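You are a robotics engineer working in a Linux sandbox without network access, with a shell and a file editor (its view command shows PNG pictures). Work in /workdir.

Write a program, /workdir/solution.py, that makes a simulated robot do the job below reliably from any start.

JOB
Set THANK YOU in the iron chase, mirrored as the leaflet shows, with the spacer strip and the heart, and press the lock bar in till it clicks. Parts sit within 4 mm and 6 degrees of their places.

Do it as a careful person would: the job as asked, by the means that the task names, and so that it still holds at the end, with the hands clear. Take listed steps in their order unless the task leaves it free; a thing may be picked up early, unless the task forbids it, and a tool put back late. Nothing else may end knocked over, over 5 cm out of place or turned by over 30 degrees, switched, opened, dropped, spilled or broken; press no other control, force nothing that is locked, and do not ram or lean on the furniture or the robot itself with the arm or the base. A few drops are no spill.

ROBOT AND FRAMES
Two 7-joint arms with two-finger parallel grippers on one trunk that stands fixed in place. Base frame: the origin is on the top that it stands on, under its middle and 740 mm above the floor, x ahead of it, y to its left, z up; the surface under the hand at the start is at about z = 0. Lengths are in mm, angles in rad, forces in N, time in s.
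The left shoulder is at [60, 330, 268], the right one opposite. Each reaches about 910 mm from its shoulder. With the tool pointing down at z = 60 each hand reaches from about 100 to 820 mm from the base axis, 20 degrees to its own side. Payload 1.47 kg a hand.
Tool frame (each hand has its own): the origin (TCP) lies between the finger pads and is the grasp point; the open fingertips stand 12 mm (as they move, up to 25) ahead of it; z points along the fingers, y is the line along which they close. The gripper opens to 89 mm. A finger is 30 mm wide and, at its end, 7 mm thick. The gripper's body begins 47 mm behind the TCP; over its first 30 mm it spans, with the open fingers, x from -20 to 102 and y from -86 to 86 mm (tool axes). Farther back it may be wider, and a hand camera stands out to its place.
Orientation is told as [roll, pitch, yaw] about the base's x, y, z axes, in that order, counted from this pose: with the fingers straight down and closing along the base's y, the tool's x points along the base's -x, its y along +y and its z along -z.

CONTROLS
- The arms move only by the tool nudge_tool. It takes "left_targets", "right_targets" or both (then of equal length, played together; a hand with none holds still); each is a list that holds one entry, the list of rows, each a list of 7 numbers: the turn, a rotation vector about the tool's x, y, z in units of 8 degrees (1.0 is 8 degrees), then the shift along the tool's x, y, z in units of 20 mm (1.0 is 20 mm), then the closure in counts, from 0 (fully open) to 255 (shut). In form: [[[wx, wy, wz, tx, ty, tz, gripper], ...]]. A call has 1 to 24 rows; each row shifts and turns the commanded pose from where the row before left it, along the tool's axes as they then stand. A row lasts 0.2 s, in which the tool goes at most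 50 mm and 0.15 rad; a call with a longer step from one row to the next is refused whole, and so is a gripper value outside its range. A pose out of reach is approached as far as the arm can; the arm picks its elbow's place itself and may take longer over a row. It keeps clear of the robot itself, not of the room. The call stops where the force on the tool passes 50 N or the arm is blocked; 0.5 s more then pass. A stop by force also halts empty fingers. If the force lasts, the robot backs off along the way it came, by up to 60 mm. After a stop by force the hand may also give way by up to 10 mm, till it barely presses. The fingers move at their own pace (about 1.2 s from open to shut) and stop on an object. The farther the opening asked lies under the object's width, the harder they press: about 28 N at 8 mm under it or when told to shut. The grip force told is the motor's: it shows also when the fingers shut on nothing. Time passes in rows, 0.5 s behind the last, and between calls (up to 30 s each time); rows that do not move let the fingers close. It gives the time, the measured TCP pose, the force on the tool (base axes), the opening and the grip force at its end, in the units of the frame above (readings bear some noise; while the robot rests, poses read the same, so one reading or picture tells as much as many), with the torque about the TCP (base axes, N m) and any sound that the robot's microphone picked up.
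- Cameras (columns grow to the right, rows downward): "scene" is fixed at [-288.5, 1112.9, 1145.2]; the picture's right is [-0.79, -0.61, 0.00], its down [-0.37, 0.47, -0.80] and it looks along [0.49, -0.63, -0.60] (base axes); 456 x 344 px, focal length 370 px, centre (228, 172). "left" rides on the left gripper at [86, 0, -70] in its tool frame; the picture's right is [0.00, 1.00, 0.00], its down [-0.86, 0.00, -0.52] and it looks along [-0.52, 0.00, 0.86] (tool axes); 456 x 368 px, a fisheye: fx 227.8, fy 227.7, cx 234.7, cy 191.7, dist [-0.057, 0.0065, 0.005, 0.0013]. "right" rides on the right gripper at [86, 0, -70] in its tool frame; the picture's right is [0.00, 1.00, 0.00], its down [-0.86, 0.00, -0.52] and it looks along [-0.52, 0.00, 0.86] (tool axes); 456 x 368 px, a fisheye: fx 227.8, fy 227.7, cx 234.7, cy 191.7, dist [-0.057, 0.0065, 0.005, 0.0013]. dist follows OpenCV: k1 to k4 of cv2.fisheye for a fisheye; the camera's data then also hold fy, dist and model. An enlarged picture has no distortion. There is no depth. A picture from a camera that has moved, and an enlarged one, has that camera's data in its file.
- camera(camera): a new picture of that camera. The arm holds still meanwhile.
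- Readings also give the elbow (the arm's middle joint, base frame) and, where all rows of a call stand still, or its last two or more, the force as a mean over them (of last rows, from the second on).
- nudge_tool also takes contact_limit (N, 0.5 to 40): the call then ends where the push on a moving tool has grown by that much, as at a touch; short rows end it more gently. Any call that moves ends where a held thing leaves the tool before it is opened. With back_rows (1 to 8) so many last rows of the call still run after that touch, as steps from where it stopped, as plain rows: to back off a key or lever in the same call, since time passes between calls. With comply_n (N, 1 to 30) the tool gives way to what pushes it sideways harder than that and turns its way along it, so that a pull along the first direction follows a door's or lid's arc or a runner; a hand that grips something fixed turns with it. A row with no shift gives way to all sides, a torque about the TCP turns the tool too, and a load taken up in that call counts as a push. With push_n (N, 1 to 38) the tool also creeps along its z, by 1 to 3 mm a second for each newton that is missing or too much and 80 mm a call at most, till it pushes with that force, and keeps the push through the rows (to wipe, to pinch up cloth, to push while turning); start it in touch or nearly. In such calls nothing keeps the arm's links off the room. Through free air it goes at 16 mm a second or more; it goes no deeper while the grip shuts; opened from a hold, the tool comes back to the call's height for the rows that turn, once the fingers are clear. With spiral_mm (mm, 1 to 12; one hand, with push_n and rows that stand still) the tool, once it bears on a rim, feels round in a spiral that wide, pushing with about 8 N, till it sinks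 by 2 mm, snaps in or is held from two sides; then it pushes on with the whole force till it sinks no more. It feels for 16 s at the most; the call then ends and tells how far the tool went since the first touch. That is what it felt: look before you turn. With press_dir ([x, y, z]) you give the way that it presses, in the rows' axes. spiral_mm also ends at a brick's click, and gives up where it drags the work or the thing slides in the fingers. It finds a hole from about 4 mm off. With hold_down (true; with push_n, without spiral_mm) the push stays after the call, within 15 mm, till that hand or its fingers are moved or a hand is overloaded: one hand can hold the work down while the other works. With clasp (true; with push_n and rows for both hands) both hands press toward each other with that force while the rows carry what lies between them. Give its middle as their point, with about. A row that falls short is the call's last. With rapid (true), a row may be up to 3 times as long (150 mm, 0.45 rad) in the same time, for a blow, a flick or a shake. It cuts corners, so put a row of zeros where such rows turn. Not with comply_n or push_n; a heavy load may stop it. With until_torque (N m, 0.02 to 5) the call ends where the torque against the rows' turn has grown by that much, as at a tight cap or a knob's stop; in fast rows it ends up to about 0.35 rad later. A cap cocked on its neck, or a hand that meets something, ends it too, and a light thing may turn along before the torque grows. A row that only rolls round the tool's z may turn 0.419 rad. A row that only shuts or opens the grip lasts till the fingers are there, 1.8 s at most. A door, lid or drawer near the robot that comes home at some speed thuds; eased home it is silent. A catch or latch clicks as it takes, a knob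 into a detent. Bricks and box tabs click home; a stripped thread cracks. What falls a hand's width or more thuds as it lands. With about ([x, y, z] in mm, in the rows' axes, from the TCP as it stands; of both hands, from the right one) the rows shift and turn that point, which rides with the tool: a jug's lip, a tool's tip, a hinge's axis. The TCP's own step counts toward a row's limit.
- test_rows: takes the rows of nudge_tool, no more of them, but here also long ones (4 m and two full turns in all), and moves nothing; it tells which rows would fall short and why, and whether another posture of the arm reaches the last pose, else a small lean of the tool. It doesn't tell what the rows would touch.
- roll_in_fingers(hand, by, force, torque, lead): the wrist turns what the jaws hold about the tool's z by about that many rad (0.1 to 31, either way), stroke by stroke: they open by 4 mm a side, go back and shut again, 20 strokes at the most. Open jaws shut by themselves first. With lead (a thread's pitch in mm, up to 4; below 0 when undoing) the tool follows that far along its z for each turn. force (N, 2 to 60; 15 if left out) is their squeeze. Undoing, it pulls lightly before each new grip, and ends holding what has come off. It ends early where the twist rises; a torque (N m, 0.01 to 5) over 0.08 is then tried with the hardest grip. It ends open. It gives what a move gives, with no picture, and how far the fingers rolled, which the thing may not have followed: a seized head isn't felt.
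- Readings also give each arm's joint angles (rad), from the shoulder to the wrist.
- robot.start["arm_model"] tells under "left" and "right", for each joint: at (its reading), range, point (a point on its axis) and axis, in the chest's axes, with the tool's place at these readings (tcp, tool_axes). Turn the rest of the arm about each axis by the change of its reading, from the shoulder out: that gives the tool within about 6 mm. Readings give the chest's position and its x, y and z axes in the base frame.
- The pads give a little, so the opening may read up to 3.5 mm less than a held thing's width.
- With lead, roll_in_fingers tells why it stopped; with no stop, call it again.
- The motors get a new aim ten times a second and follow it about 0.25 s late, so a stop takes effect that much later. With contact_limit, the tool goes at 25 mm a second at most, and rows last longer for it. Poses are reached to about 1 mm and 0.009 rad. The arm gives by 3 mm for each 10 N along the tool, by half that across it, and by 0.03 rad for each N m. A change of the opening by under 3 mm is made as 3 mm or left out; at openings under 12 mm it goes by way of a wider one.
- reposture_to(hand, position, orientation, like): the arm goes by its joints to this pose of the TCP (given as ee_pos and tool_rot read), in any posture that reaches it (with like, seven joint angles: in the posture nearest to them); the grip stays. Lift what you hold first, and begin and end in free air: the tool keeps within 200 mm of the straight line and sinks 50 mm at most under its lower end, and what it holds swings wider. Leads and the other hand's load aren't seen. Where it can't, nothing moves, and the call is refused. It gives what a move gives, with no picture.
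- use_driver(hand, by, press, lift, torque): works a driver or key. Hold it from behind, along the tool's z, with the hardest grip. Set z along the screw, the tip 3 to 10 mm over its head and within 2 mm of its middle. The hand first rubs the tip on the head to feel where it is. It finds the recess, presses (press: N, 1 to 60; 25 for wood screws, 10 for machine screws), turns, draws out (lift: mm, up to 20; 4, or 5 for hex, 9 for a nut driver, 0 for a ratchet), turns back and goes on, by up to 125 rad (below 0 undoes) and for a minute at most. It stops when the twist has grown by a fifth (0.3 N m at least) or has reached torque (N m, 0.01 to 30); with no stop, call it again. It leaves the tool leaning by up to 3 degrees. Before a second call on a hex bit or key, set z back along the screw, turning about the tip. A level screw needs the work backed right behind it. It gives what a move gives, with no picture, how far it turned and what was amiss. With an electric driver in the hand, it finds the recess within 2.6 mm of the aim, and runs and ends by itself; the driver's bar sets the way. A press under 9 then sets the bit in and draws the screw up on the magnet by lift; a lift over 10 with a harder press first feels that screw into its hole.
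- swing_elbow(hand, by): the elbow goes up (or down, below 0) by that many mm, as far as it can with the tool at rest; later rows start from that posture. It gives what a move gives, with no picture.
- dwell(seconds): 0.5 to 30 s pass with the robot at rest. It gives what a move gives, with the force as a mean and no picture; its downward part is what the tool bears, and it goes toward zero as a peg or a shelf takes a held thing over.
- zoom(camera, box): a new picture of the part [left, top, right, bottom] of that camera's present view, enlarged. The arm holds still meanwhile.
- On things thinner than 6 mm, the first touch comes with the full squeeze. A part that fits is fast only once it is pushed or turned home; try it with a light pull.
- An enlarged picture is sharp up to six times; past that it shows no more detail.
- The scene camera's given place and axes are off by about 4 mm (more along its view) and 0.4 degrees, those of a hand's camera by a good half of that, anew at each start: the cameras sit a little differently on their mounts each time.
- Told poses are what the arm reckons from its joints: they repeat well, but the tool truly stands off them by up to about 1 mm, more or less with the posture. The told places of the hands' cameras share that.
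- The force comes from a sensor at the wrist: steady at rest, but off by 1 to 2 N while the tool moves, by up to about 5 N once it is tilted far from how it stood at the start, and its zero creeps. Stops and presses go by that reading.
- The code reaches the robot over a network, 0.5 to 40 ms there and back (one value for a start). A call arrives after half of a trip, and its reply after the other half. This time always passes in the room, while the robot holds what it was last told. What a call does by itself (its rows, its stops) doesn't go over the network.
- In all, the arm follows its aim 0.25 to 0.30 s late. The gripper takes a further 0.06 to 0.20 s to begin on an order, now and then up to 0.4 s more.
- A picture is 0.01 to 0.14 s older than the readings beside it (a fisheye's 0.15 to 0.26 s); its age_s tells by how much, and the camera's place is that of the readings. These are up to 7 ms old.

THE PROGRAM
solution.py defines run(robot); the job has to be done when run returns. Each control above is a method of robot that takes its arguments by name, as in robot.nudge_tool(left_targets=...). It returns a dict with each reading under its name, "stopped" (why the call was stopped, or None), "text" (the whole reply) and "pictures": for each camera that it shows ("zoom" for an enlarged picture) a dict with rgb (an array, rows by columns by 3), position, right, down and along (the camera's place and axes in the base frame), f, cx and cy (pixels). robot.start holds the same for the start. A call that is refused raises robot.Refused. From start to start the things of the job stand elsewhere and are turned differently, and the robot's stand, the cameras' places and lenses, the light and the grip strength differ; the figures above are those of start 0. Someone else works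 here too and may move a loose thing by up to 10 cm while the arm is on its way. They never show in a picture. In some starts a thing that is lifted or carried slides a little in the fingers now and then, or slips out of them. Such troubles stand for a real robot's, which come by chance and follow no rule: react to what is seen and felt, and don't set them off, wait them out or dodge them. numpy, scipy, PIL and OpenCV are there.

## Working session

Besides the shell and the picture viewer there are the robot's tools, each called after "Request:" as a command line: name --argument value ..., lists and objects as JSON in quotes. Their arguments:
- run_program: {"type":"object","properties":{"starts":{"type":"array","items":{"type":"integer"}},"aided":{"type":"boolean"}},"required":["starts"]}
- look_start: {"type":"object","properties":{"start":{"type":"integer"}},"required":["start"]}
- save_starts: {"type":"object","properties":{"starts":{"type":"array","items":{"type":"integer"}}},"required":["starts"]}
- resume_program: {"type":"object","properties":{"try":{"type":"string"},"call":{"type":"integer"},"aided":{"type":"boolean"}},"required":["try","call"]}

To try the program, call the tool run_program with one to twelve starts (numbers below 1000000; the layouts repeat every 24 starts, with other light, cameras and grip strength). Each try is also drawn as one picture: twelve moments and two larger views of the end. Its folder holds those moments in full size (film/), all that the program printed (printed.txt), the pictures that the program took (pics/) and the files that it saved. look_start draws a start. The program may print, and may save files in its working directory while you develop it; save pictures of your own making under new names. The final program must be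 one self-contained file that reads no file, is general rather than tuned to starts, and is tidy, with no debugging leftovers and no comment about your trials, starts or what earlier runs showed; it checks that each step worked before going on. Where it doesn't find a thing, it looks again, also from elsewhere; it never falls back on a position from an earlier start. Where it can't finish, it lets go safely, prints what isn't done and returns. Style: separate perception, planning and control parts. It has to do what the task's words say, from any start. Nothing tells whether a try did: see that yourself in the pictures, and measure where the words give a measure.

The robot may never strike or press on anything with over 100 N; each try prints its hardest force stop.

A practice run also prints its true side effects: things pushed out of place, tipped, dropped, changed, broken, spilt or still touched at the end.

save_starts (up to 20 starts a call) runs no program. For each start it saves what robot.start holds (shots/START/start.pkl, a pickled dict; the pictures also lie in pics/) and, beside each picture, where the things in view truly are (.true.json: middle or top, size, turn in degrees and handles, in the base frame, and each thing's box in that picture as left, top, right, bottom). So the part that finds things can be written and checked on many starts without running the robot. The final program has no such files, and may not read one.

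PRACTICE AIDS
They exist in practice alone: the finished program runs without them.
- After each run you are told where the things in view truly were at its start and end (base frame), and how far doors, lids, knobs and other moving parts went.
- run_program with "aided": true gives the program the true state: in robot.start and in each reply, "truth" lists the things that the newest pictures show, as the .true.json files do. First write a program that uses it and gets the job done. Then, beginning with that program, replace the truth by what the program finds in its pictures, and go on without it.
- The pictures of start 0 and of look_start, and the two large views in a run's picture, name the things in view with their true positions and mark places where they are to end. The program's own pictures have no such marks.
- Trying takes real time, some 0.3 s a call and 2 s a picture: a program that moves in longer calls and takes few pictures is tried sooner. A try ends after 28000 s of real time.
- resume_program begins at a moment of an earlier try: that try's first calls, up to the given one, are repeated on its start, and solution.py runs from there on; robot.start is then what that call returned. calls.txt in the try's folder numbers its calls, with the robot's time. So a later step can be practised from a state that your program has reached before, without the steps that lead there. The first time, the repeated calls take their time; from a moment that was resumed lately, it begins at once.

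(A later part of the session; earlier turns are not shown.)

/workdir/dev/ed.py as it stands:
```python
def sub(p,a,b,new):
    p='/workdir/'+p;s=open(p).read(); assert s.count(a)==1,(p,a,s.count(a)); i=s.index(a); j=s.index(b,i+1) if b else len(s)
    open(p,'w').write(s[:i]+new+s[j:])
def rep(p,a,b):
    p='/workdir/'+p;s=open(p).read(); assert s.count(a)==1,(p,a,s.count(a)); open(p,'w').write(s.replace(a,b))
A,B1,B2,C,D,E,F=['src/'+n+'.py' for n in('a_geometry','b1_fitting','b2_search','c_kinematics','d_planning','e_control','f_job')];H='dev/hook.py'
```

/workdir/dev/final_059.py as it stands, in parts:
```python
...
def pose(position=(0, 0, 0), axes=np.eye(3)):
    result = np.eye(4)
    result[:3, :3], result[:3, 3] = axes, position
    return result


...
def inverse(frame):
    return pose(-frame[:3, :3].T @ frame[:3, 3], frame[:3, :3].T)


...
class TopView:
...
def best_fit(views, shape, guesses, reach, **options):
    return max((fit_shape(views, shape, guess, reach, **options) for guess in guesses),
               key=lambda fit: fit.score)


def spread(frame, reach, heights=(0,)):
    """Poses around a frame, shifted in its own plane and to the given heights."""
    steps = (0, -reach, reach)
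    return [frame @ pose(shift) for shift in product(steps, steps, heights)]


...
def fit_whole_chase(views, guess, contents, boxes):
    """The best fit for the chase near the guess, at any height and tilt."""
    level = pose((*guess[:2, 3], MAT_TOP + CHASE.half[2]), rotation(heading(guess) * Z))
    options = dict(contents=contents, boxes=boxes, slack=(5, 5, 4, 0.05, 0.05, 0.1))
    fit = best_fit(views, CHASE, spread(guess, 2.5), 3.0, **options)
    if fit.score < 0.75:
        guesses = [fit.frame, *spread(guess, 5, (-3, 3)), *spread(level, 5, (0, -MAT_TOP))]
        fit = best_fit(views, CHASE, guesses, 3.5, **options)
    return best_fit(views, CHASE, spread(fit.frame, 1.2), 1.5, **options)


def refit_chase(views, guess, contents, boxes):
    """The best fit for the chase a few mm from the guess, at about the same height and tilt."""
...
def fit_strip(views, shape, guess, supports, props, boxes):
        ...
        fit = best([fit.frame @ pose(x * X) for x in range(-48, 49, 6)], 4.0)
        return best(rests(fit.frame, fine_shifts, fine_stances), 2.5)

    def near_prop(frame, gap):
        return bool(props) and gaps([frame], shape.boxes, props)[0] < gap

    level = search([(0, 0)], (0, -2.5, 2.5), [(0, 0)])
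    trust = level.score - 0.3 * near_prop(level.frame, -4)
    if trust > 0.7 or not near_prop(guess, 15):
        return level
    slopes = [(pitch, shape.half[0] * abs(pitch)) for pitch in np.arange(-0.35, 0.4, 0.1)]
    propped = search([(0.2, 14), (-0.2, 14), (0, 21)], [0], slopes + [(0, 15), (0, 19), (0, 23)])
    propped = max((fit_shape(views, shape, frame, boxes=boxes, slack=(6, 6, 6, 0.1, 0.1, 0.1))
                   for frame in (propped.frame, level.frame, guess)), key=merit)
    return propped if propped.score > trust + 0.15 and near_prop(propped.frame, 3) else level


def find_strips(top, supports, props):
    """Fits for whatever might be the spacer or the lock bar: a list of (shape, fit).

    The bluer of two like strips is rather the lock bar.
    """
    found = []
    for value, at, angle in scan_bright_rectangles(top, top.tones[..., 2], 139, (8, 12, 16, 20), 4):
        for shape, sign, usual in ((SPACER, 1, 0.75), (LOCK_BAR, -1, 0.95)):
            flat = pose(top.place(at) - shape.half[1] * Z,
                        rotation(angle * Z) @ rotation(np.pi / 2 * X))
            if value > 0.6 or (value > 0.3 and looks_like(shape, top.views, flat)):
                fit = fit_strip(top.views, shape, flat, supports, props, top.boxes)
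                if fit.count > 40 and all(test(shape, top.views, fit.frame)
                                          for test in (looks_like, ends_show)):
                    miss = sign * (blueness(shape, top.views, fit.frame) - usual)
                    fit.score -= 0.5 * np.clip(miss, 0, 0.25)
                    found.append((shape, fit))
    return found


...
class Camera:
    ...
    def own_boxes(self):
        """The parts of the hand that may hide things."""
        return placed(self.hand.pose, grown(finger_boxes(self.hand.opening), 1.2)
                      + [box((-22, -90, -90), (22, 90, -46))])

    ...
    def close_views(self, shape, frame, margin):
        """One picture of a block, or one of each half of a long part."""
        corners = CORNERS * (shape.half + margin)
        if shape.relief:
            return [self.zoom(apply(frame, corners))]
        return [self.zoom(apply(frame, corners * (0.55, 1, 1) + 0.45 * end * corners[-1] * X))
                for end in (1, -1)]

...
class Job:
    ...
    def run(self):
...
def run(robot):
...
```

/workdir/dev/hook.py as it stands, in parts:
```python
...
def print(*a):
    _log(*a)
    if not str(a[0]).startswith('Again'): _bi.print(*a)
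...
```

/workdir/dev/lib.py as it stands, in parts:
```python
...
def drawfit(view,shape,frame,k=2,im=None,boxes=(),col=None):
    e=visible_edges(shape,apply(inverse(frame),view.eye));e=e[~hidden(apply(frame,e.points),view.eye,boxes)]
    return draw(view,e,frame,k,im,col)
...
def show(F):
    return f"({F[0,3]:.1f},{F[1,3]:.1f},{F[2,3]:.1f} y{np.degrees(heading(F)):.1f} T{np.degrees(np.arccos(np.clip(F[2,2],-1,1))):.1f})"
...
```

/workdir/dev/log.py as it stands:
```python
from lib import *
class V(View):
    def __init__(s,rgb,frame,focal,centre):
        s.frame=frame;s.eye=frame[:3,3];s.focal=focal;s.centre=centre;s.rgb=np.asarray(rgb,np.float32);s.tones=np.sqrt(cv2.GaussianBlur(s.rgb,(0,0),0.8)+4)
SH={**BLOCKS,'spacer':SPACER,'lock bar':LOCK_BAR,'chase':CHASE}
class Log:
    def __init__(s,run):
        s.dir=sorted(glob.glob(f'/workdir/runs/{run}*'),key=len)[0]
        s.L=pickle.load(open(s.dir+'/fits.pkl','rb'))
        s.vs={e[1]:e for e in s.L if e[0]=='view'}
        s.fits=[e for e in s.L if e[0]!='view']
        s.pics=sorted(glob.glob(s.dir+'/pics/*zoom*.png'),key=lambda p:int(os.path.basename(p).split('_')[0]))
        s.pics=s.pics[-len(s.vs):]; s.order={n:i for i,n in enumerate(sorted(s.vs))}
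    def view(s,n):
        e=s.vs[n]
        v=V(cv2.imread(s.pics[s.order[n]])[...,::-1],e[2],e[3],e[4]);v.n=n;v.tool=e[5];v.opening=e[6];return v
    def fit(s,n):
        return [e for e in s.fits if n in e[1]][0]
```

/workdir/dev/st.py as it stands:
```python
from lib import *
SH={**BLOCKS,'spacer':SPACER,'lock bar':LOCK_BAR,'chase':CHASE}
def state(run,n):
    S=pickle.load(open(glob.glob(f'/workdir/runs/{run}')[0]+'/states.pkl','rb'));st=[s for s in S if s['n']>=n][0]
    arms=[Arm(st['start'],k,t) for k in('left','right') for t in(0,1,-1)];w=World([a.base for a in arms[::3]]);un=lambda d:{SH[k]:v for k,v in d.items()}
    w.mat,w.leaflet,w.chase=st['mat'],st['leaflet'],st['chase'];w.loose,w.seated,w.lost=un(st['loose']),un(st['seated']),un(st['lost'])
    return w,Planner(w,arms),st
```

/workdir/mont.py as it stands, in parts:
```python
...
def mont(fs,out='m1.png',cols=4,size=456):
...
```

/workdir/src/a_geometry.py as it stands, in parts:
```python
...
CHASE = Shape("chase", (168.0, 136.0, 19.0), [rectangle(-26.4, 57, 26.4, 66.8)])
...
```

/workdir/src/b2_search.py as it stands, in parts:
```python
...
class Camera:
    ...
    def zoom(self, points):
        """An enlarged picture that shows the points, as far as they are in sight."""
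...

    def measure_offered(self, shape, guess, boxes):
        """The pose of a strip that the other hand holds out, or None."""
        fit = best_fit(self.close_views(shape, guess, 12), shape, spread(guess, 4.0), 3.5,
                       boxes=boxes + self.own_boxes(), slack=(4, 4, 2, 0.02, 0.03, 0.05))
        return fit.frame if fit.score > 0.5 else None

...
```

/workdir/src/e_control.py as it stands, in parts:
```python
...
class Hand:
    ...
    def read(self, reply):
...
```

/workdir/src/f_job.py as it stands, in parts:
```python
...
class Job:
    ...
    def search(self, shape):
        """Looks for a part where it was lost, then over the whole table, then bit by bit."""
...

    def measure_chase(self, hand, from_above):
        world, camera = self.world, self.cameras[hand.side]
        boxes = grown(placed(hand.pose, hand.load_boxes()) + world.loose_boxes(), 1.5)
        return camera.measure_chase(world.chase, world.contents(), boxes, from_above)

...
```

```bash
cd /workdir && cat > dev/t59.py <<'E'
import sys; sys.path.insert(0,'/workdir/dev')
from log import *
L=Log('061_start240')
ims=[]
for e in L.fits:
    if e[0]=='chase' and 240<e[1][0]<305:
        print(e[1],show(e[3]),'%.2f'%e[4],'guess',show(e[5]))
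        if len(e[1])>2 or e[1][0]>250 and len(ims)<8:
            for n in e[1][:4]: ims.append(drawfit(L.view(n),CHASE,e[3],k=1))
mont(ims[:8],cols=4,size=380)
E
python3 dev/t59.py
```

```text
[242, 243] (295.6,149.7,16.6 y-87.5 T0.5) 0.23 guess (294.9,150.0,16.5 y-90.1 T0.5)
[256, 257] (292.9,143.0,16.0 y-83.4 T0.2) 0.65 guess (294.9,150.0,16.5 y-90.1 T0.5)
[273, 274] (293.8,141.3,16.1 y-83.4 T0.2) 0.41 guess (292.9,143.0,16.0 y-83.4 T0.2)
[287, 288] (292.9,141.2,16.1 y-83.5 T0.2) 0.55 guess (292.9,143.0,16.0 y-83.4 T0.2)
[299, 300] (293.5,141.2,16.2 y-83.3 T0.4) 0.61 guess (292.9,141.2,16.1 y-83.5 T0.2)
```

View /workdir/m1.png

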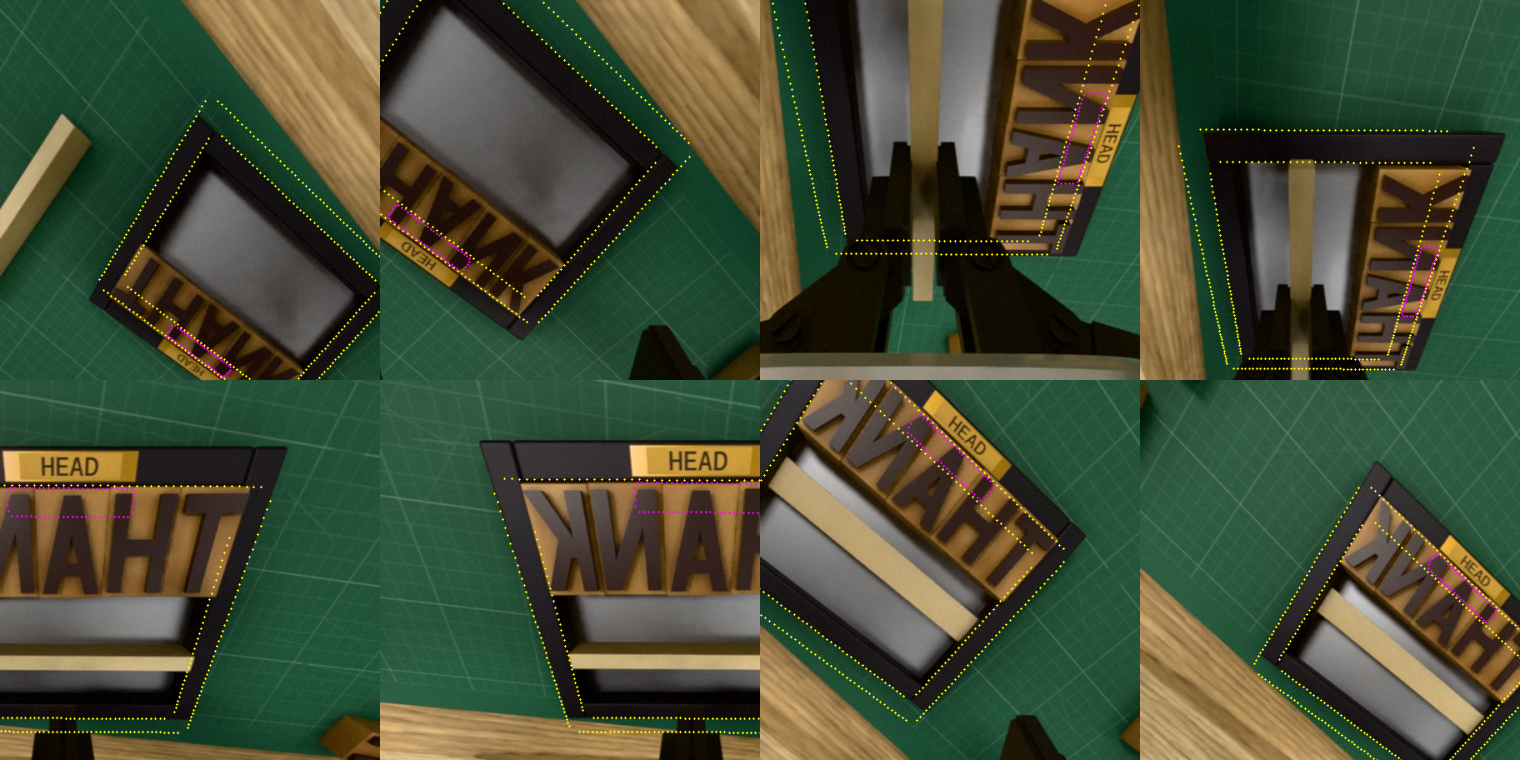

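```bash
cd /workdir && cat > dev/t60.py <<'E'
import re,glob,numpy as np
R=[]
for f in sorted(glob.glob('/workdir/runs/*/log.txt')):
    if int(f.split('/')[-2][:3])<28: continue
    for l in open(f):
        m=re.search(r'#(\d+) .*chase above ([\d.]+) \(([-\d.]+),([-\d.]+),([-\d.]+).*true\(([-\d]+),([-\d]+)',l)
        if m:
            n,s,x,y,z,tx,ty=map(float,m.groups()); R.append((s,np.hypot(x-tx,y-ty),f.split('/')[-2],int(n)))
s=np.array([r[0] for r in R]);e=np.array([r[1] for r in R]);print(len(R))
for a,b in zip((.6,.65,.7,.75,.8,.85,.9),(.65,.7,.75,.8,.85,.9,1.01)):
    k=(s>=a)&(s<b); print(a,b,k.sum(),e[k].max().round(1) if k.any() else '',(e[k]>3).sum())
print([r for r in R if r[0]<.75 or r[1]>3][:30])
E
python3 dev/t60.py; grep -c "chase above" runs/0[2-6]*/log.txt | awk -F: '{s+=$2} END{print s}'; grep -h "chase above" runs/0[3-6]*/log.txt | awk '{print $5}' | sort | uniq -c | head -30; nproc
```

```text
323
0.6 0.65 1 12.6 1
0.65 0.7 2 13.1 1
0.7 0.75 3 2.1 0
0.75 0.8 17 2.7 0
0.8 0.85 57 2.7 0
0.85 0.9 113 3.8 2
0.9 1.01 130 3.6 7
[(0.73, np.float64(1.3038404810405249), '031_start147', 70), (0.91, np.float64(3.0149626863362684), '031_start147', 356), (0.71, np.float64(0.6324555320336737), '031_start147', 506), (0.69, np.float64(2.5079872407968895), '031_start156', 514), (0.89, np.float64(3.4132096331752093), '048_start174', 104), (0.92, np.float64(3.0149626863362684), '048_start174', 165), (0.93, np.float64(3.2756678708318265), '048_start174', 195), (0.92, np.float64(3.0413812651491097), '048_start174', 294), (0.96, np.float64(3.64965751817893), '048_start174', 562), (0.71, np.float64(2.147091055358389), '048_start175', 360), (0.86, np.float64(3.7589892258425066), '048_start176', 38), (0.93, np.float64(3.106444913401814), '048_start176', 212), (0.93, np.float64(3.224903099319406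), '049_start174', 93), (0.65, np.float64(13.100000000000023), '061_start240', 257), (0.61, np.float64(12.628935030318274), '061_start240', 300)]
839
      1 0.61
      1 0.65
      1 0.69
      2 0.71
      1 0.73
      2 0.75
      1 0.76
      4 0.77
      3 0.78
      6 0.79
      3 0.80
     11 0.81
      7 0.82
     13 0.83
     26 0.84
     11 0.85
     17 0.86
     24 0.87
     33 0.88
     36 0.89
     16 0.90
     25 0.91
     24 0.92
     22 0.93
     25 0.94
      8 0.95
      6 0.96
      4 0.97
      2 0.98
2
```

```bash
cd /workdir && cat > dev/t61.py <<'E'
import sys; sys.path.insert(0,'/workdir/dev')
from lib import *
d='runs/062_start248/'
p=sorted(glob.glob(d+'pics/*zoom.png'),key=lambda x:int(x.split('/')[-1].split('_')[0]))
calls=[l.split() for l in open(d+'calls.txt')]
z=[int(c[0]) for c in calls if c[3]=='zoom']; p=dict(zip(z,p[-len(z):]))
print(' '.join(f"{c[0]}:{float(c[1]):.0f}{c[3][0]}" for c in calls if int(c[0])>560 and c[3]!='test_rows'))
ns=[int(a) for a in sys.argv[1:]]
if ns: mont([p[n] for n in ns],cols=4,size=380)
E
python3 dev/t61.py; cat src/e_control.py
```

```text
561:873n 562:875n 563:875z 564:875z 565:876n 566:878n 568:884n 570:888n 571:888z 572:888z 573:890n 574:892n 575:893n 576:895n 577:896n 579:898n 580:898z 581:898z 583:900n 584:901n 585:903n 586:904n 587:906n 589:910n 590:910z 591:910z 592:911n 594:917n 595:918n 596:918z 597:918z 598:920n 599:922n 601:927n 603:931n 604:931z 605:931z 606:934n 607:936n 608:937n 609:939n 610:940n 612:941n 613:941z 614:941z 616:944n 617:946n 618:948n 619:949n 620:951n 622:955n 623:955z 624:955z 625:957n 627:962n 628:964n 629:964z 630:964z 631:965n 632:967n 634:972n 636:977n 637:977z 638:977z 639:979n 640:981n 641:982n 642:984n 643:985n 645:987n 646:987z 647:987z 649:989n 650:991n 651:992n 652:994n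 653:995n 655:1000n 656:1000z 657:1000z 658:1001n 660:1007n 661:1008n 662:1008z 663:1008z 664:1010n 665:1012n 667:1017n 669:1021n 670:1021z 671:1021z 672:1024n 673:1025n 674:1026n 675:1028n 676:1029n 678:1030n 679:1030z 680:1030z 682:1033n 683:1034n 684:1036n 685:1038n 686:1039n 688:1044n 689:1044z 690:1044z 691:1045n 693:1050n 694:1052n 695:1052z 696:1052z 697:1053n 698:1056n 700:1061n 702:1065n 703:1065z 704:1065z 705:1068n 706:1070n 707:1071n 708:1073n 709:1074n 711:1076n 712:1076z 713:1076z 715:1078n 716:1079n 717:1081n 718:1082n 719:1084n 721:1088n 722:1088z 723:1088z 724:1090n 726:1095n 727:1097n 728:1097z 729:1097z 730:1098n 731:1100n 733:1105n 735:1110n 736:1110z 737:1110z 738:1112n 739:1114n 740:1115n 741:1116n 742:1117n 744:1119n 745:1119z 746:1119z 748:1121n 749:1123n 750:1125n 751:1126n 752:1128n 754:1132n 755:1132z 756:1132z 757:1133n 759:1139n 760:1140n 761:1140z 762:1140z 763:1142n 764:1144n 765:1146n 766:1147n 767:1149n 769:1154n 770:1157n 772:1162n 773:1165n 774:1165z 775:1165z 776:1167n 777:1169n 778:1170n 779:1171n 781:1177n 782:1178n 783:1179n 785:1185n 786:1190n 787:1191n 788:1192s 789:1192z 790:1192z 792:1194n 793:1196n 794:1198n 795:1199n 796:1201n 798:1206n 799:1209n 800:1209z 801:1209z 802:1210n 804:1216n 805:1221n 806:1222n 807:1223n 808:1223z 809:1223z 810:1225n 811:1227n 812:1229n 813:1230n 814:1232n 816:1238n 817:1240n 819:1246n 820:1249n 821:1249z 822:1249z 823:1251n 824:1253n 825:1254n 826:1256n 828:1263n 829:1265n 830:1266n 832:1272n 833:1276n 834:1277s 835:1277z 836:1277z 838:1279n 839:1281n 840:1283n 841:1284n 842:1286n 844:1290n 845:1290z 846:1290z 847:1290z 848:1290z 849:1291n 850:1293n 851:1296n 852:1297n 853:1298n 854:1300n 855:1301n 856:1303n 858:1307n 859:1307z 860:1307z 861:1307z 862:1307z 863:1310n 865:1314n 866:1314z 867:1314z 868:1316n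 869:1319n 870:1320n 871:1321n 872:1322n 873:1324n 874:1325n 875:1326n 876:1328n 877:1330n 879:1333n 880:1333z 881:1333z 882:1333z 883:1333z 884:1333z 885:1333z 886:1333z 887:1334z 888:1334z 889:1334z 890:1334z 891:1334z 892:1334z 893:1334z 894:1334z 896:1341n 897:1342n


# =============================================================================
# Control
# =============================================================================

ELBOW_SWING = 250.0


class Trouble(Exception):
    """A step did not work out; the caller may look again and repeat it."""


class DeadEnd(Exception):
    """The job cannot be finished."""


class Hand:
    """One arm with its gripper."""

    def __init__(self, robot, side):
        self.robot, self.side = robot, side
        self.arms = {tuck: Arm(robot.start, side, tuck) for tuck in (0, 1, -1)}
        self.clicks = 0
        self.read(robot.start)
        self.aim = self.pose.copy()     # the commanded pose, from which rows count
        self.closure = 0.0
        self.part = self.grasp = None   # what it holds, and the tool's pose in that part's frame

    def read(self, reply):
        side = self.side
        self.reply = reply
        self.pose = pose(reply[side + "_ee_pos"],
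                         Rotation.from_euler("xyz", reply[side + "_tool_rot"]).as_matrix()
                         @ TOOL_DOWN)
        self.joints = np.array(reply[side + "_joint angles"])
        self.force = np.array(reply[side + "_wrist_force"])
        self.opening = reply[side + "_width"]
        sounds = reply["text"].partition("heard:")[2]
        self.clicks += "snap" in sounds or "click" in sounds

    @property
    def arm(self):
        return self.arms[tuck_of(self.joints)]

    @property
    def wound(self):
        """Near its column an arm may twist its shoulder joints against each other, and stay so."""
        return not self.arm.tuck and (abs(self.joints[2]) > 2.0 or abs(self.joints[0]) > 2.9)

    def load_boxes(self):
        return placed(inverse(self.grasp), self.part.boxes) if self.part else []

    def boxes(self):
        return hand_boxes(min(self.opening, FULLY_OPEN)) + self.load_boxes()

    def part_pose(self):
        return self.pose @ inverse(self.grasp)

    def holds(self):
        return self.part is not None and -5 < self.opening - grip_width(self.part, self.grasp) < 2

    def rows(self, waypoints, step, swivel=0.14):
        rows, last = [], self.aim
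        for waypoint in waypoints:
            shift = waypoint[:3, 3] - last[:3, 3]
            spin = rotation_vector(last[:3, :3].T @ waypoint[:3, :3])
            count = int(max(np.linalg.norm(shift) / step, np.linalg.norm(spin) / swivel)) + 1
            for k in range(count):
                axes = last[:3, :3] @ rotation(spin * k / count)
                row = [*spin / count / np.radians(8), *axes.T @ shift / count / 20, self.closure]
                rows.append([float(value) for value in row])
            last = waypoint
        return rows

    def nudge(self, rows, **options):
        self.read(self.robot.nudge_tool(**{self.side + "_targets": [rows]}, **options))
        return not self.reply["stopped"] and "out of reach" not in self.reply["text"]

    def can_follow(self, before, route, after):
        """Asks the robot, without moving, whether the arm gets through all these waypoints."""
        chosen = np.unique(np.linspace(0, len(route) - 2, 17).round().astype(int))
        rows = self.rows([*before, *(route[k] for k in chosen), route[-1], *after], 1000.0, 4.0)
        return "fall short" not in self.robot.test_rows(**{self.side + "_targets": [rows]})["text"]

    def follow(self, waypoints, step=45.0, **options):
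        """Moves through the waypoints in straight lines; tells whether it got to the last.

        A quick move ends with a short rest, since the arm lags and pictures are a little old.
        """
        rows = self.rows([*waypoints, *waypoints[-1:] * 2 * (step > 10)], step)
        done = all(self.nudge(rows[i:i + 24], **options) for i in range(0, len(rows), 24))
        shift, angle = distance(self.pose, waypoints[-1])
        self.aim = (waypoints[-1] if done and shift < 1.2 and angle < 0.01 else self.pose).copy()
        return done and shift < 8 and angle < 0.06

    def feel(self, waypoints, limit=4.0, step=3.0):
        """Like follow, but slowly and only as far as nothing is in the way."""
        return self.follow(waypoints, step, contact_limit=limit)

    def shift(self, vector, step=20.0):
        return self.follow([pose(vector) @ self.aim], step)

    def press(self, direction, limit):
        """Presses harder and harder, up to the limit; tells whether something clicked."""
        clicks, zero = self.clicks, self.force
        for _ in range(24):
            self.shift(1.5 * direction)
            push = (zero - self.force) @ direction
            if self.clicks > clicks or self.reply["stopped"] or push > limit:
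                break
        return self.clicks > clicks

    def reposture(self, joints):
        """Goes by the joints; tells whether the arm has come to about that posture."""
        target, = self.arm.tools(joints[None])
        orientation = Rotation.from_matrix(target[:3, :3] @ TOOL_DOWN).as_euler("xyz")
        try:
            self.read(self.robot.reposture_to(hand=self.side, position=target[:3, 3].tolist(),
                                              orientation=orientation.tolist(),
                                              like=joints.tolist()))
        except self.robot.Refused:
            return False
        self.aim = (target if distance(self.pose, target)[0] < 4 else self.pose).copy()
        return not self.reply["stopped"] and abs(self.joints - joints).max() < 0.6

    def raise_elbow(self):
        """Long swings leave the elbow out to one side; plans count on its being on top."""
        far_out = self.arm.polar(self.pose[:3, 3])[0] > 400
        if far_out and not self.arm.tuck and self.joints[1] > 0.4 and 0.6 < abs(self.joints[2]) < 2:
            with suppress(self.robot.Refused):
                self.read(self.robot.swing_elbow(hand=self.side, by=ELBOW_SWING))
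            if distance(self.pose, self.aim)[0] > 1.2:
                self.aim = self.pose.copy()

    def set_opening(self, opening):
        closure = float(np.clip((FULLY_OPEN - opening) / 0.35, 0, 255))
        if closure != self.closure:
            self.closure = closure
            self.nudge([[0, 0, 0, 0, 0, 0, closure]])

    def grip(self, part, grasp):
        self.part, self.grasp = part, grasp
        self.set_opening(0)
        return self.holds()

    def release(self, spare):
        """Opens the fingers by `spare` beyond the part's width; gives the part's pose."""
        frame = self.part_pose()
        self.set_opening(grip_width(self.part, self.grasp) + spare)
        self.part = self.grasp = None
        return frame
```

```bash
cd /workdir && python3 dev/t61.py 580 581 590 591 613 614 623 624 790 789 800 801 >/dev/null; grep -n "nudge" runs/062_start248/calls.txt | sed -n 1,3p; ls runs/062_start248
```

```text
2:2 5.4 s nudge_tool
3:3 7.3 s nudge_tool
5:5 12.7 s nudge_tool
calls.txt
film
film.png
pics
printed.txt
solution.py
```

View /workdir/m1.png

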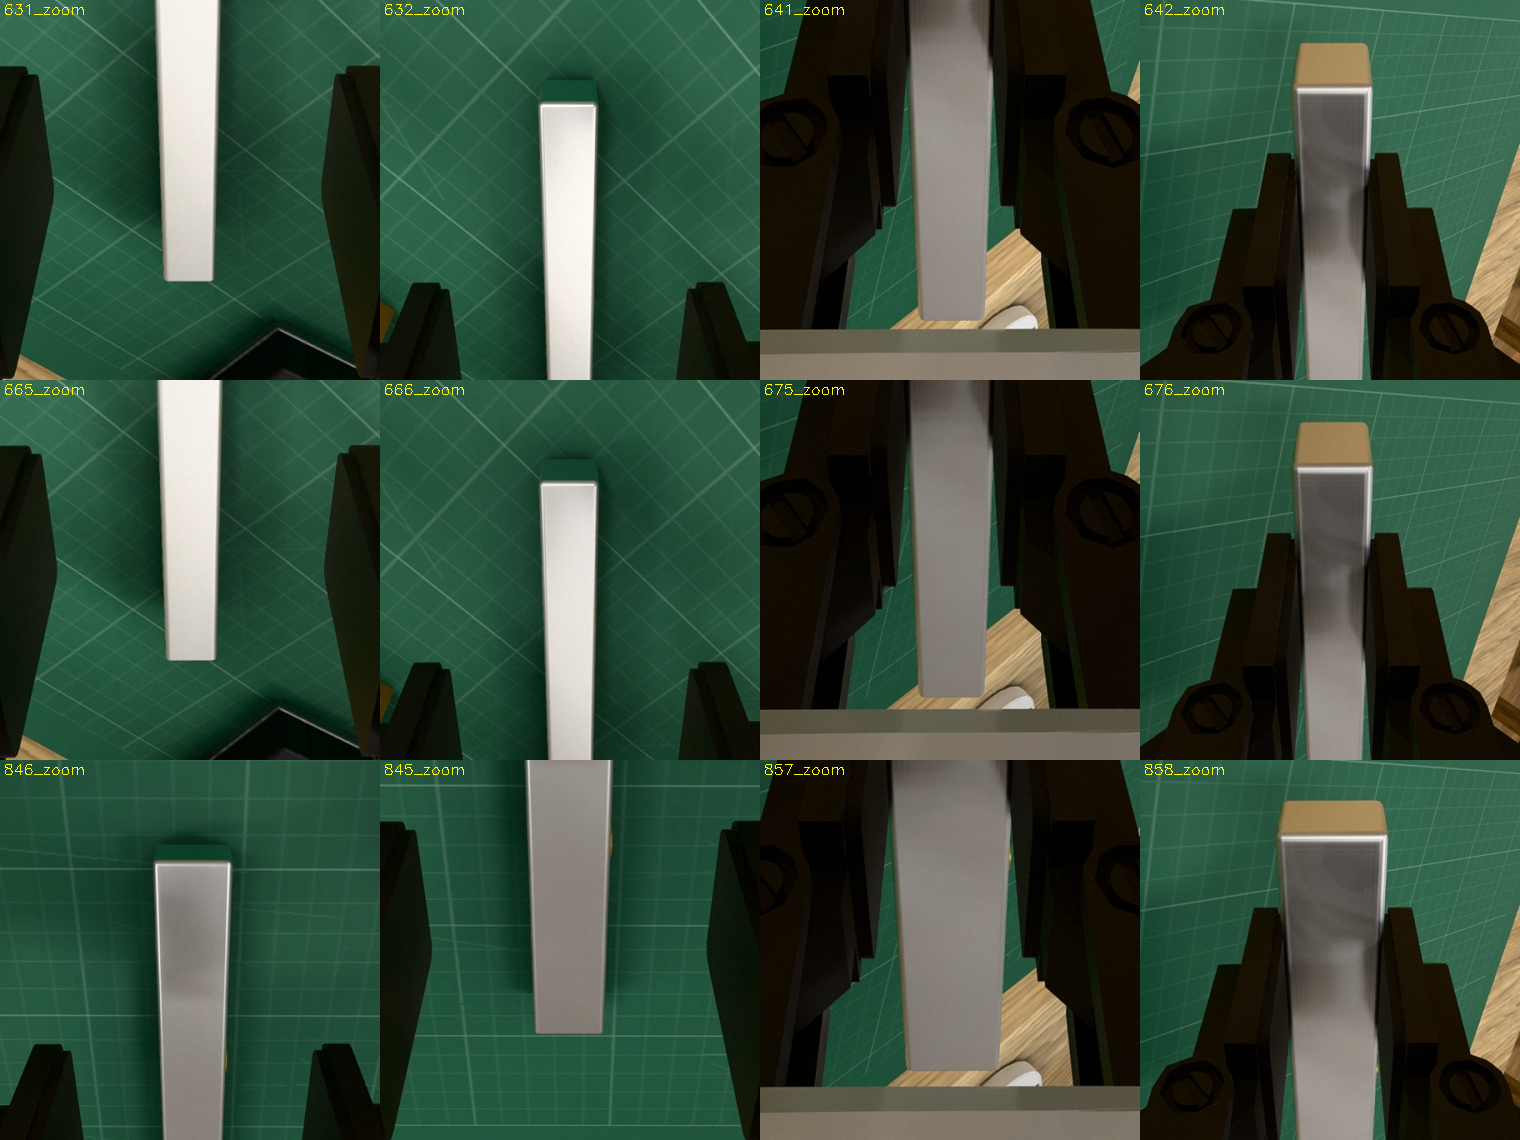

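```bash
cd /workdir && python3 dev/t61.py 596 597 629 630 728 729 761 762 >/dev/null
```

```text
(no output)
```

View /workdir/m1.png

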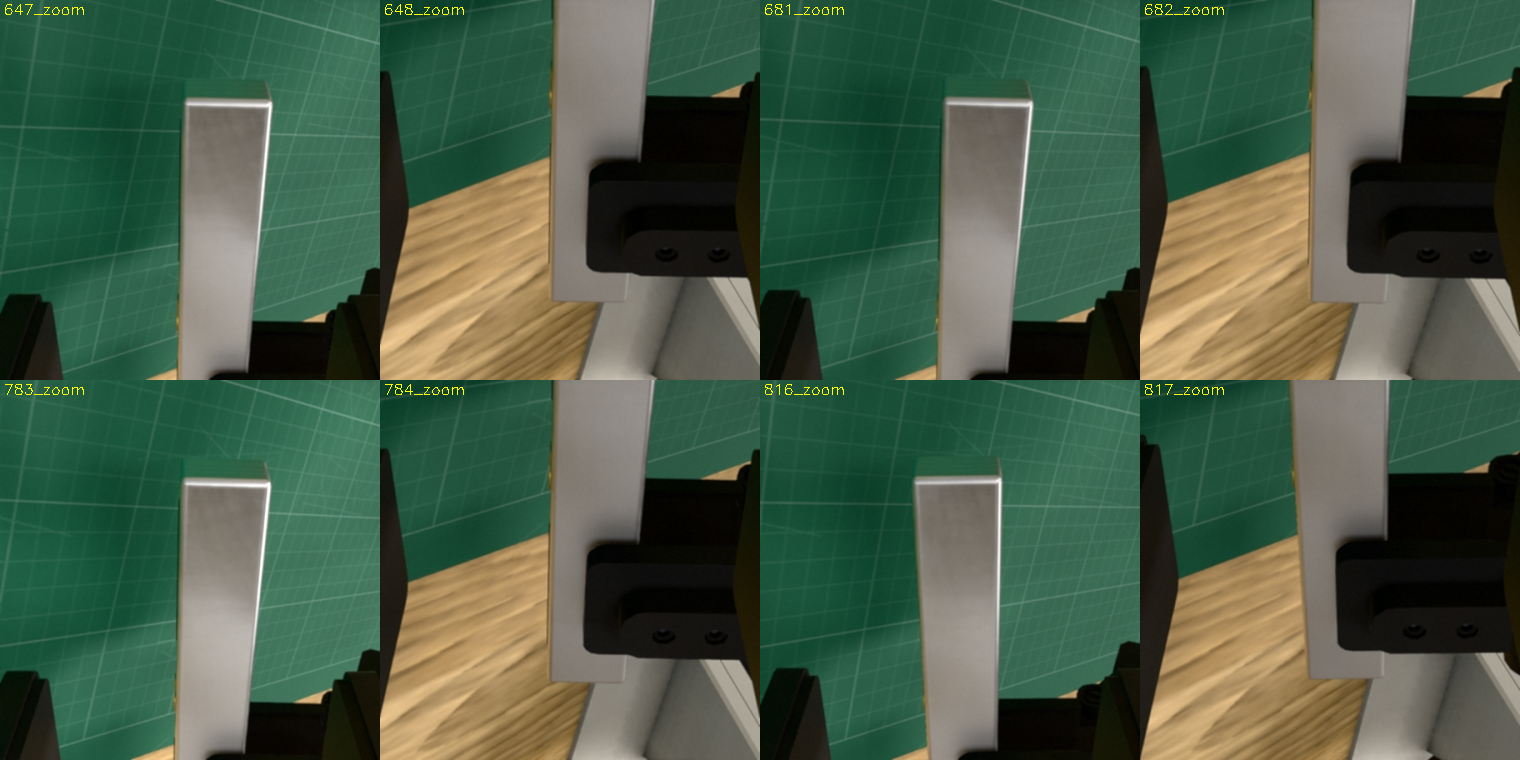

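```bash
cd /workdir && grep -h " offered " runs/0[3-6]*/log.txt | cut -c1-90 | sort -k5 -n | head -40; sed -n '/def measure_held/,/^$/p' src/b2_search.py; sed -n '/^def box_edges/,/^def [a-z]/p' src/b1_fitting.py
```

```text
#1614 2132s offered lock bar 0.75 [1.38 1.68 -0.86 r[-0.1 -0.8  0.3]]
#1708 2264s offered lock bar 0.85 [-0.78 1.22 -2.08 r[-0.7  0.2 -0.6]]
#432 656s offered lock bar 0.81 [-3.49 3.12 -0.54 r[ 0.4  0.8 -1.3]]
#443 672s offered lock bar 0.79 [-0.09 -2.39 -0.51 r[-0.   0.7  0.4]]
#454 705s offered lock bar 0.87 [-1.49 -0.63 -2.27 r[-0.5  1.   0.2]]
#458 754s offered lock bar 0.82 [1.41 1.21 -2.45 r[-0.9 -0.7  0.5]]
#462 688s offered lock bar 0.76 [-2.65 0.82 -0.65 r[ 0.2  0.6 -1.1]]
#473 710s offered lock bar 0.81 [0.70 -0.77 1.08 r[0.2 0.4 0.3]]
#477 730s offered lock bar 0.75 [0.54 -0.89 -1.08 r[ 0.3  0.8 -0.3]]
#478 732s offered lock bar 0.83 [-3.35 -1.09 0.07 r[ 0.5  0.8 -2.6]]
#482 706s offered lock bar 0.82 [1.10 -2.20 -2.71 r[0.6 0.6 0.6]]
#496 719s offered lock bar 0.75 [-2.25 3.17 -1.06 r[-0.  -0.1 -1.9]]
#516 791s offered lock bar 0.85 [0.36 -0.45 -1.72 r[0.1 0.5 0.2]]
#517 760s offered lock bar 0.77 [2.42 1.41 -1.83 r[ 0.3  0.4 -0.4]]
#532 888s offered lock bar 0.90 [-0.89 -0.61 -2.35 r[ 0.5 -1.2 -0.2]]
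#538 832s offered lock bar 0.71 [-1.12 0.76 -0.93 r[0.1 0.7 0.2]]
#543 823s offered lock bar 0.87 [-5.24 -1.02 -3.36 r[-0.5  1.1  0.2]]
#586 904s offered lock bar 0.82 [1.42 1.57 -1.44 r[ 0.3 -0.8  0.5]]
#641 991s offered lock bar 0.85 [-1.04 0.68 -1.69 r[-0.6  0.4 -0.4]]
#682 1017s offered lock bar 0.87 [-0.68 2.46 -0.54 r[0.4 0.8 2.9]]
#836 1123s offered lock bar 0.82 [0.43 -0.35 0.11 r[0.1 0.2 0.4]]
#888 1219s offered lock bar 0.89 [-2.51 2.35 -0.62 r[ 0.   1.2 -0.5]]
#302 478s offered spacer 0.93 [-0.73 0.22 0.09 r[-0.   0.1  0. ]]
#273 439s offered spacer 0.97 [0.24 1.85 1.24 r[ 0.2  0.2 -0. ]]
#274 413s offered spacer 0.98 [-0.01 1.28 0.56 r[ 0.1  0.3 -0.1]]
#369 582s offered spacer 0.98 [-0.60 0.63 1.50 r[-0.1 -0.3 -0.7]]
#497 829s offered spacer 0.99 [5.43 -0.86 1.89 r[-0.   2.   0.7]]
    def measure_held(self, shape, grasp):
        """The tool's pose in the frame of the part that it holds, or None if that is unclear."""
        guess, boxes = self.hand.pose @ inverse(grasp), self.own_boxes()
        views = self.close_views(shape, guess, 7)
        across = abs(grasp[:3, 1])
        slack = np.r_[3 - 1.5 * across, 0.01 + 0.15 * across]
        fit = fit_shape(views, shape, guess, boxes=boxes, slack=slack)
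        if fit.score < 0.8:
            slides = [guess @ pose(grasp[:3, :3] @ (x, 0, z), rotation(angle * across))
                      for x in (-10, -5, 0, 5, 10) for z in (0, 4) for angle in (-0.2, 0, 0.2)]
            fit = max([fit] + [fit_shape(views, shape, slide, 3.0, boxes=boxes, slack=slack)
                               for slide in slides], key=lambda one: one.evidence)
        if fit.score > 0.55:
            return inverse(fit.frame) @ self.hand.pose

def box_edges(shape, eye):
    """The edges of a slightly rounded box, as they appear from the eye."""
    edges, normals = sharp_box_edges(shape)
    sight, corner = unit(eye - edges.points), normals.sum(1)
    facing = (normals * sight[:, None]).sum(2)
    bulge = unit(np.where(facing.min(1)[:, None] > 0, corner, np.cross(edges.tangents, sight)))
    bulge *= np.sign((bulge * corner).sum(1))[:, None]
    if shape is LOCK_BAR:       # its steel mirrors the table well before it curves out of sight
        bulge = unit(bulge + corner)
    points = edges.points + shape.bevel * (bulge - corner)
    shown = facing.max(1) > 0.25 if shape in STRIPS else (
        (facing.max(1) > 0.06) & ((facing.min(1) < 0) | (facing.min(1) > 0.08)))
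    return replace(edges, points=points)[shown]


@cache
def face_picture(shape, per_mm=8):
```

```bash
cd /workdir && python3 - <<'E'
import sys; sys.path.insert(0,'dev')
from ed import *
sub(B2,"    def measure_offered(","    def measure_chase(" if open(B2).read().index("    def measure_chase(")>open(B2).read().index("    def measure_offered(") else None, "@@") if False else None
s=open(B2).read()
i=s.index("    def measure_offered("); print(s[i:])
E
```

```text
    def measure_offered(self, shape, guess, boxes):
        """The pose of a strip that the other hand holds out, or None."""
        fit = best_fit(self.close_views(shape, guess, 12), shape, spread(guess, 4.0), 3.5,
                       boxes=boxes + self.own_boxes(), slack=(4, 4, 2, 0.02, 0.03, 0.05))
        return fit.frame if fit.score > 0.5 else None

    def measure_chase(self, guess, contents, boxes, from_above):
        """The chase's pose near the guess, or None.

        Only from above does enough of it show to tell its height and tilt.
        """
        views = self.close_views(CHASE, guess, (10, 10, 0))
        fit = (fit_whole_chase if from_above else refit_chase)(views, guess, grown(contents, 1.5),
                                                               boxes + self.own_boxes())
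        return fit.frame if fit.score > (0.6 if from_above else 0.42) else None
```

```bash
cd /workdir && python3 - <<'E'
import sys; sys.path.insert(0,'dev')
from ed import *
rep(B2,'''        fit = best_fit(self.close_views(shape, guess, 12), shape, spread(guess, 4.0), 3.5,
                       boxes=boxes + self.own_boxes(), slack=(4, 4, 2, 0.02, 0.03, 0.05))
        return fit.frame if fit.score > 0.5 else None
''','''        across = (inverse(guess) @ self.hand.pose)[:3, 1].round()
        fit = fit_offered(self.close_views(shape, guess, 16), shape, guess, abs(across),
                          boxes + self.own_boxes())
        return fit.frame if fit.score > 0.5 else None
''')
rep(B2,'''def find_strips(top, supports, props):''','''def fit_offered(views, shape, guess, across, boxes):
    """The best fit for a strip in the air, seen square to its axis `across`."""
    toward = 1 - X - across
    starts = [guess @ pose(x * X + y * across) for x in (0, -4, 4) for y in range(-12, 13, 4)]
    return best_fit(views, shape, starts, 3.5, boxes=boxes,
                    slack=np.r_[4 - 2 * toward, 0.02 + 0.01 * across + 0.03 * toward])


def find_strips(top, supports, props):''')
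rep(B2,'''    """The best fit for the chase near the guess, at any height and tilt."""
''','''    """The best fit for the chase near the guess, at any height and tilt.

    Two of its walls also match if it has been shifted along them, so a poor fit is slid along both.
    """
''')
rep(B2,'''        fit = best_fit(views, CHASE, guesses, 3.5, **options)
''','''        fit = best_fit(views, CHASE, guesses, 3.5, **options)
    if fit.score < 0.75:
        guesses = [fit.frame @ pose(shift * axis) for axis in (X, Y) for shift in range(-48, 49, 6)]
        fit = best_fit(views, CHASE, guesses, 3.5, **options)
''')
rep(B2,"if trust > 0.7 or not near_prop(guess, 15):","if trust > 0.85 or not near_prop(guess, 15):")
E
cat > dev/t62.py <<'E'
import sys; sys.path.insert(0,'/workdir/dev')
from log import *
import st as ST
from multiprocessing import Pool
cv2.setNumThreads(1)
OLD={}; exec(open('/workdir/dev/final_059.py').read(),OLD)
def job(run):
    L=Log(run); out=[]; rng=np.random.default_rng(int(run[-3:].lstrip('trt') or 0))
    for e in L.fits:
        if e[0]!='offered': continue
        sh=SH[e[2]]; vs=[L.view(n) for n in e[1]]
        across=abs((inverse(e[5])@vs[0].tool)[:3,1].round())
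        r=[]
        for off in (0,9,-9):
            g=e[5]@pose(off*across)
            f=fit_offered(vs,sh,g,across,list(e[6]))
            o=best_fit(vs,sh,spread(g,4.0),3.5,boxes=list(e[6]),slack=(4,4,2,.02,.03,.05))
            d=lambda f:(inverse(e[3])@f.frame)[:3,3]
            r.append(f"{f.score:.2f} {d(f).round(1)} (old {o.score:.2f} {d(o)@across:.1f})")
        out.append((run,sh.name[:4],across.argmax(),'%.2f'%e[4],*r))
    return out
if __name__=='__main__':
    runs=[os.path.basename(d) for d in sorted(glob.glob(f'/workdir/runs/0[3-6]*_*')) if os.path.exists(d+'/fits.pkl') and ' offered ' in open(d+'/log.txt').read()]
    for r in sum(Pool(2).map(job,runs),[]): print(*r)
E
time python3 dev/t62.py 2>&1 | tail -32
```

```text
031_start145 lock 1 0.82 0.82 [0. 0. 0.] (old 0.82 0.0) 0.82 [ 0. -0.  0.] (old 0.37 9.4) 0.82 [ 0. -0.  0.] (old 0.31 -9.0)
031_start145 lock 1 0.89 0.89 [0. 0. 0.] (old 0.89 0.0) 0.90 [ 0.  0. -0.] (old 0.89 0.1) 0.89 [-0.1  0.1 -0.1] (old 0.40 -15.1)
031_start146 spac 1 0.97 0.97 [0. 0. 0.] (old 0.97 0.0) 0.97 [-0.1  0.  -0.1] (old 0.97 0.0) 0.97 [-0.  0. -0.] (old 0.46 -8.9)
031_start146 lock 1 0.85 0.85 [0. 0. 0.] (old 0.85 0.0) 0.85 [-0. -0. -0.] (old 0.37 5.9) 0.85 [-0. -0. -0.] (old 0.40 -15.0)
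031_start147 lock 1 0.81 0.81 [0. 0. 0.] (old 0.81 0.0) 0.81 [-0.  0. -0.] (old 0.80 -0.0) 0.81 [0. 0. 0.] (old 0.38 -9.4)
031_start150 lock 1 0.79 0.79 [0. 0. 0.] (old 0.79 0.0) 0.78 [ 0. -0.  0.] (old 0.44 15.2) 0.77 [-0.  -0.   0.6] (old 0.77 -0.1)
031_start151 lock 1 0.87 0.87 [0. 0. 0.] (old 0.87 0.0) 0.87 [-0.  0. -0.] (old 0.87 -0.0) 0.87 [-0.  0. -0.] (old 0.31 -9.4)
031_start156 lock 1 0.82 0.82 [0. 0. 0.] (old 0.82 0.0) 0.85 [-1.1  0.1  0.4] (old 0.35 9.5) 0.86 [-1.1  0.1  0.4] (old 0.34 -9.3)
031_start165 lock 1 0.75 0.75 [0. 0. 0.] (old 0.75 0.0) 0.75 [ 0. -0. -0.] (old 0.74 -0.1) 0.75 [-0. -0.  0.] (old 0.37 -9.2)
031_start165 lock 1 0.85 0.85 [0. 0. 0.] (old 0.85 0.0) 0.85 [-0.   0.  -0.1] (old 0.57 -0.1) 0.85 [-0. -0. -0.] (old 0.39 -9.6)
033_start165 lock 1 0.82 0.82 [0. 0. 0.] (old 0.82 0.0) 0.82 [-0.2 -0.   0.2] (old 0.35 9.7) 0.82 [-0. -0.  0.] (old 0.33 -9.5)
033_start165 lock 1 0.85 0.85 [0. 0. 0.] (old 0.85 0.0) 0.85 [-0.  0.  0.] (old 0.34 9.2) 0.85 [ 0. -0.  0.] (old 0.38 -9.5)
047_start149 spac 1 0.99 0.99 [0. 0. 0.] (old 0.99 0.0) 0.99 [-0.  0. -0.] (old 0.53 9.0) 0.99 [-0.  0. -0.] (old 0.52 -8.9)
048_start146 spac 1 0.98 0.98 [0. 0. 0.] (old 0.98 0.0) 0.98 [0. 0. 0.] (old 0.46 8.9) 0.97 [0. 0. 0.] (old 0.45 -9.0)
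048_start146 lock 1 0.77 0.77 [0. 0. 0.] (old 0.77 0.0) 0.78 [-0.  -0.   0.4] (old 0.32 9.5) 0.78 [ 0.  -0.  -0.1] (old 0.40 -15.0)
048_start170 spac 1 0.93 0.93 [0. 0. 0.] (old 0.93 0.0) 0.93 [-0.  0.  0.] (old 0.45 8.9) 0.93 [-0.  0. -0.] (old 0.43 -8.9)
048_start170 lock 1 0.87 0.87 [0. 0. 0.] (old 0.87 0.0) 0.87 [ 0. -0.  0.] (old 0.33 9.3) 0.87 [-0. -0. -0.] (old 0.40 -9.2)
048_start171 lock 1 0.82 0.82 [0. 0. 0.] (old 0.82 0.0) 0.82 [0. 0. 0.] (old 0.39 14.9) 0.82 [ 0. -0.  0.] (old 0.82 -0.0)
048_start172 lock 1 0.87 0.87 [0. 0. 0.] (old 0.87 0.0) 0.87 [-0. -0. -0.] (old 0.33 9.4) 0.87 [-0. -0. -0.] (old 0.40 -9.3)
048_start174 lock 1 0.76 0.76 [0. 0. 0.] (old 0.76 0.0) 0.76 [-0.  0. -0.] (old 0.38 9.5) 0.76 [-0.  0. -0.] (old 0.31 -5.8)
048_start175 lock 1 0.83 0.83 [0. 0. 0.] (old 0.83 0.0) 0.83 [-1.3 -0.1 -1. ] (old 0.36 9.3) 0.88 [ 0.1 -0.1 -1.1] (old 0.83 -0.1)
048_start176 lock 1 0.75 0.75 [0. 0. 0.] (old 0.75 0.0) 0.75 [ 0. -0.  0.] (old 0.75 0.0) 0.75 [ 0. -0.  0.] (old 0.32 -8.8)
051_start205 lock 1 0.75 0.75 [0. 0. 0.] (old 0.75 0.0) 0.76 [-0.  0. -0.] (old 0.35 9.4) 0.76 [ 0. -0.  0.] (old 0.30 -9.4)
051_start208 lock 1 0.71 0.71 [0. 0. 0.] (old 0.71 0.0) 0.71 [-0.  0. -0.] (old 0.41 9.4) 0.72 [-0.  0. -0.] (old 0.33 -6.0)
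054_start217 lock 1 0.81 0.81 [0. 0. 0.] (old 0.81 0.0) 0.81 [-0. -0. -0.] (old 0.34 9.5) 0.82 [ 0. -0. -0.] (old 0.28 -8.9)
055_start217 lock 1 0.90 0.90 [0. 0. 0.] (old 0.90 0.0) 0.91 [-0. -0.  0.] (old 0.37 9.6) 0.90 [ 0. -0. -0.] (old 0.29 -7.2)
058_start217 spac 1 0.98 0.98 [0. 0. 0.] (old 0.98 0.0) 0.98 [ 0. -0.  0.] (old 0.52 9.0) 0.98 [0. 0. 0.] (old 0.45 -8.9)
real	0m19.033s
user	0m35.639s
sys	0m0.159s
```

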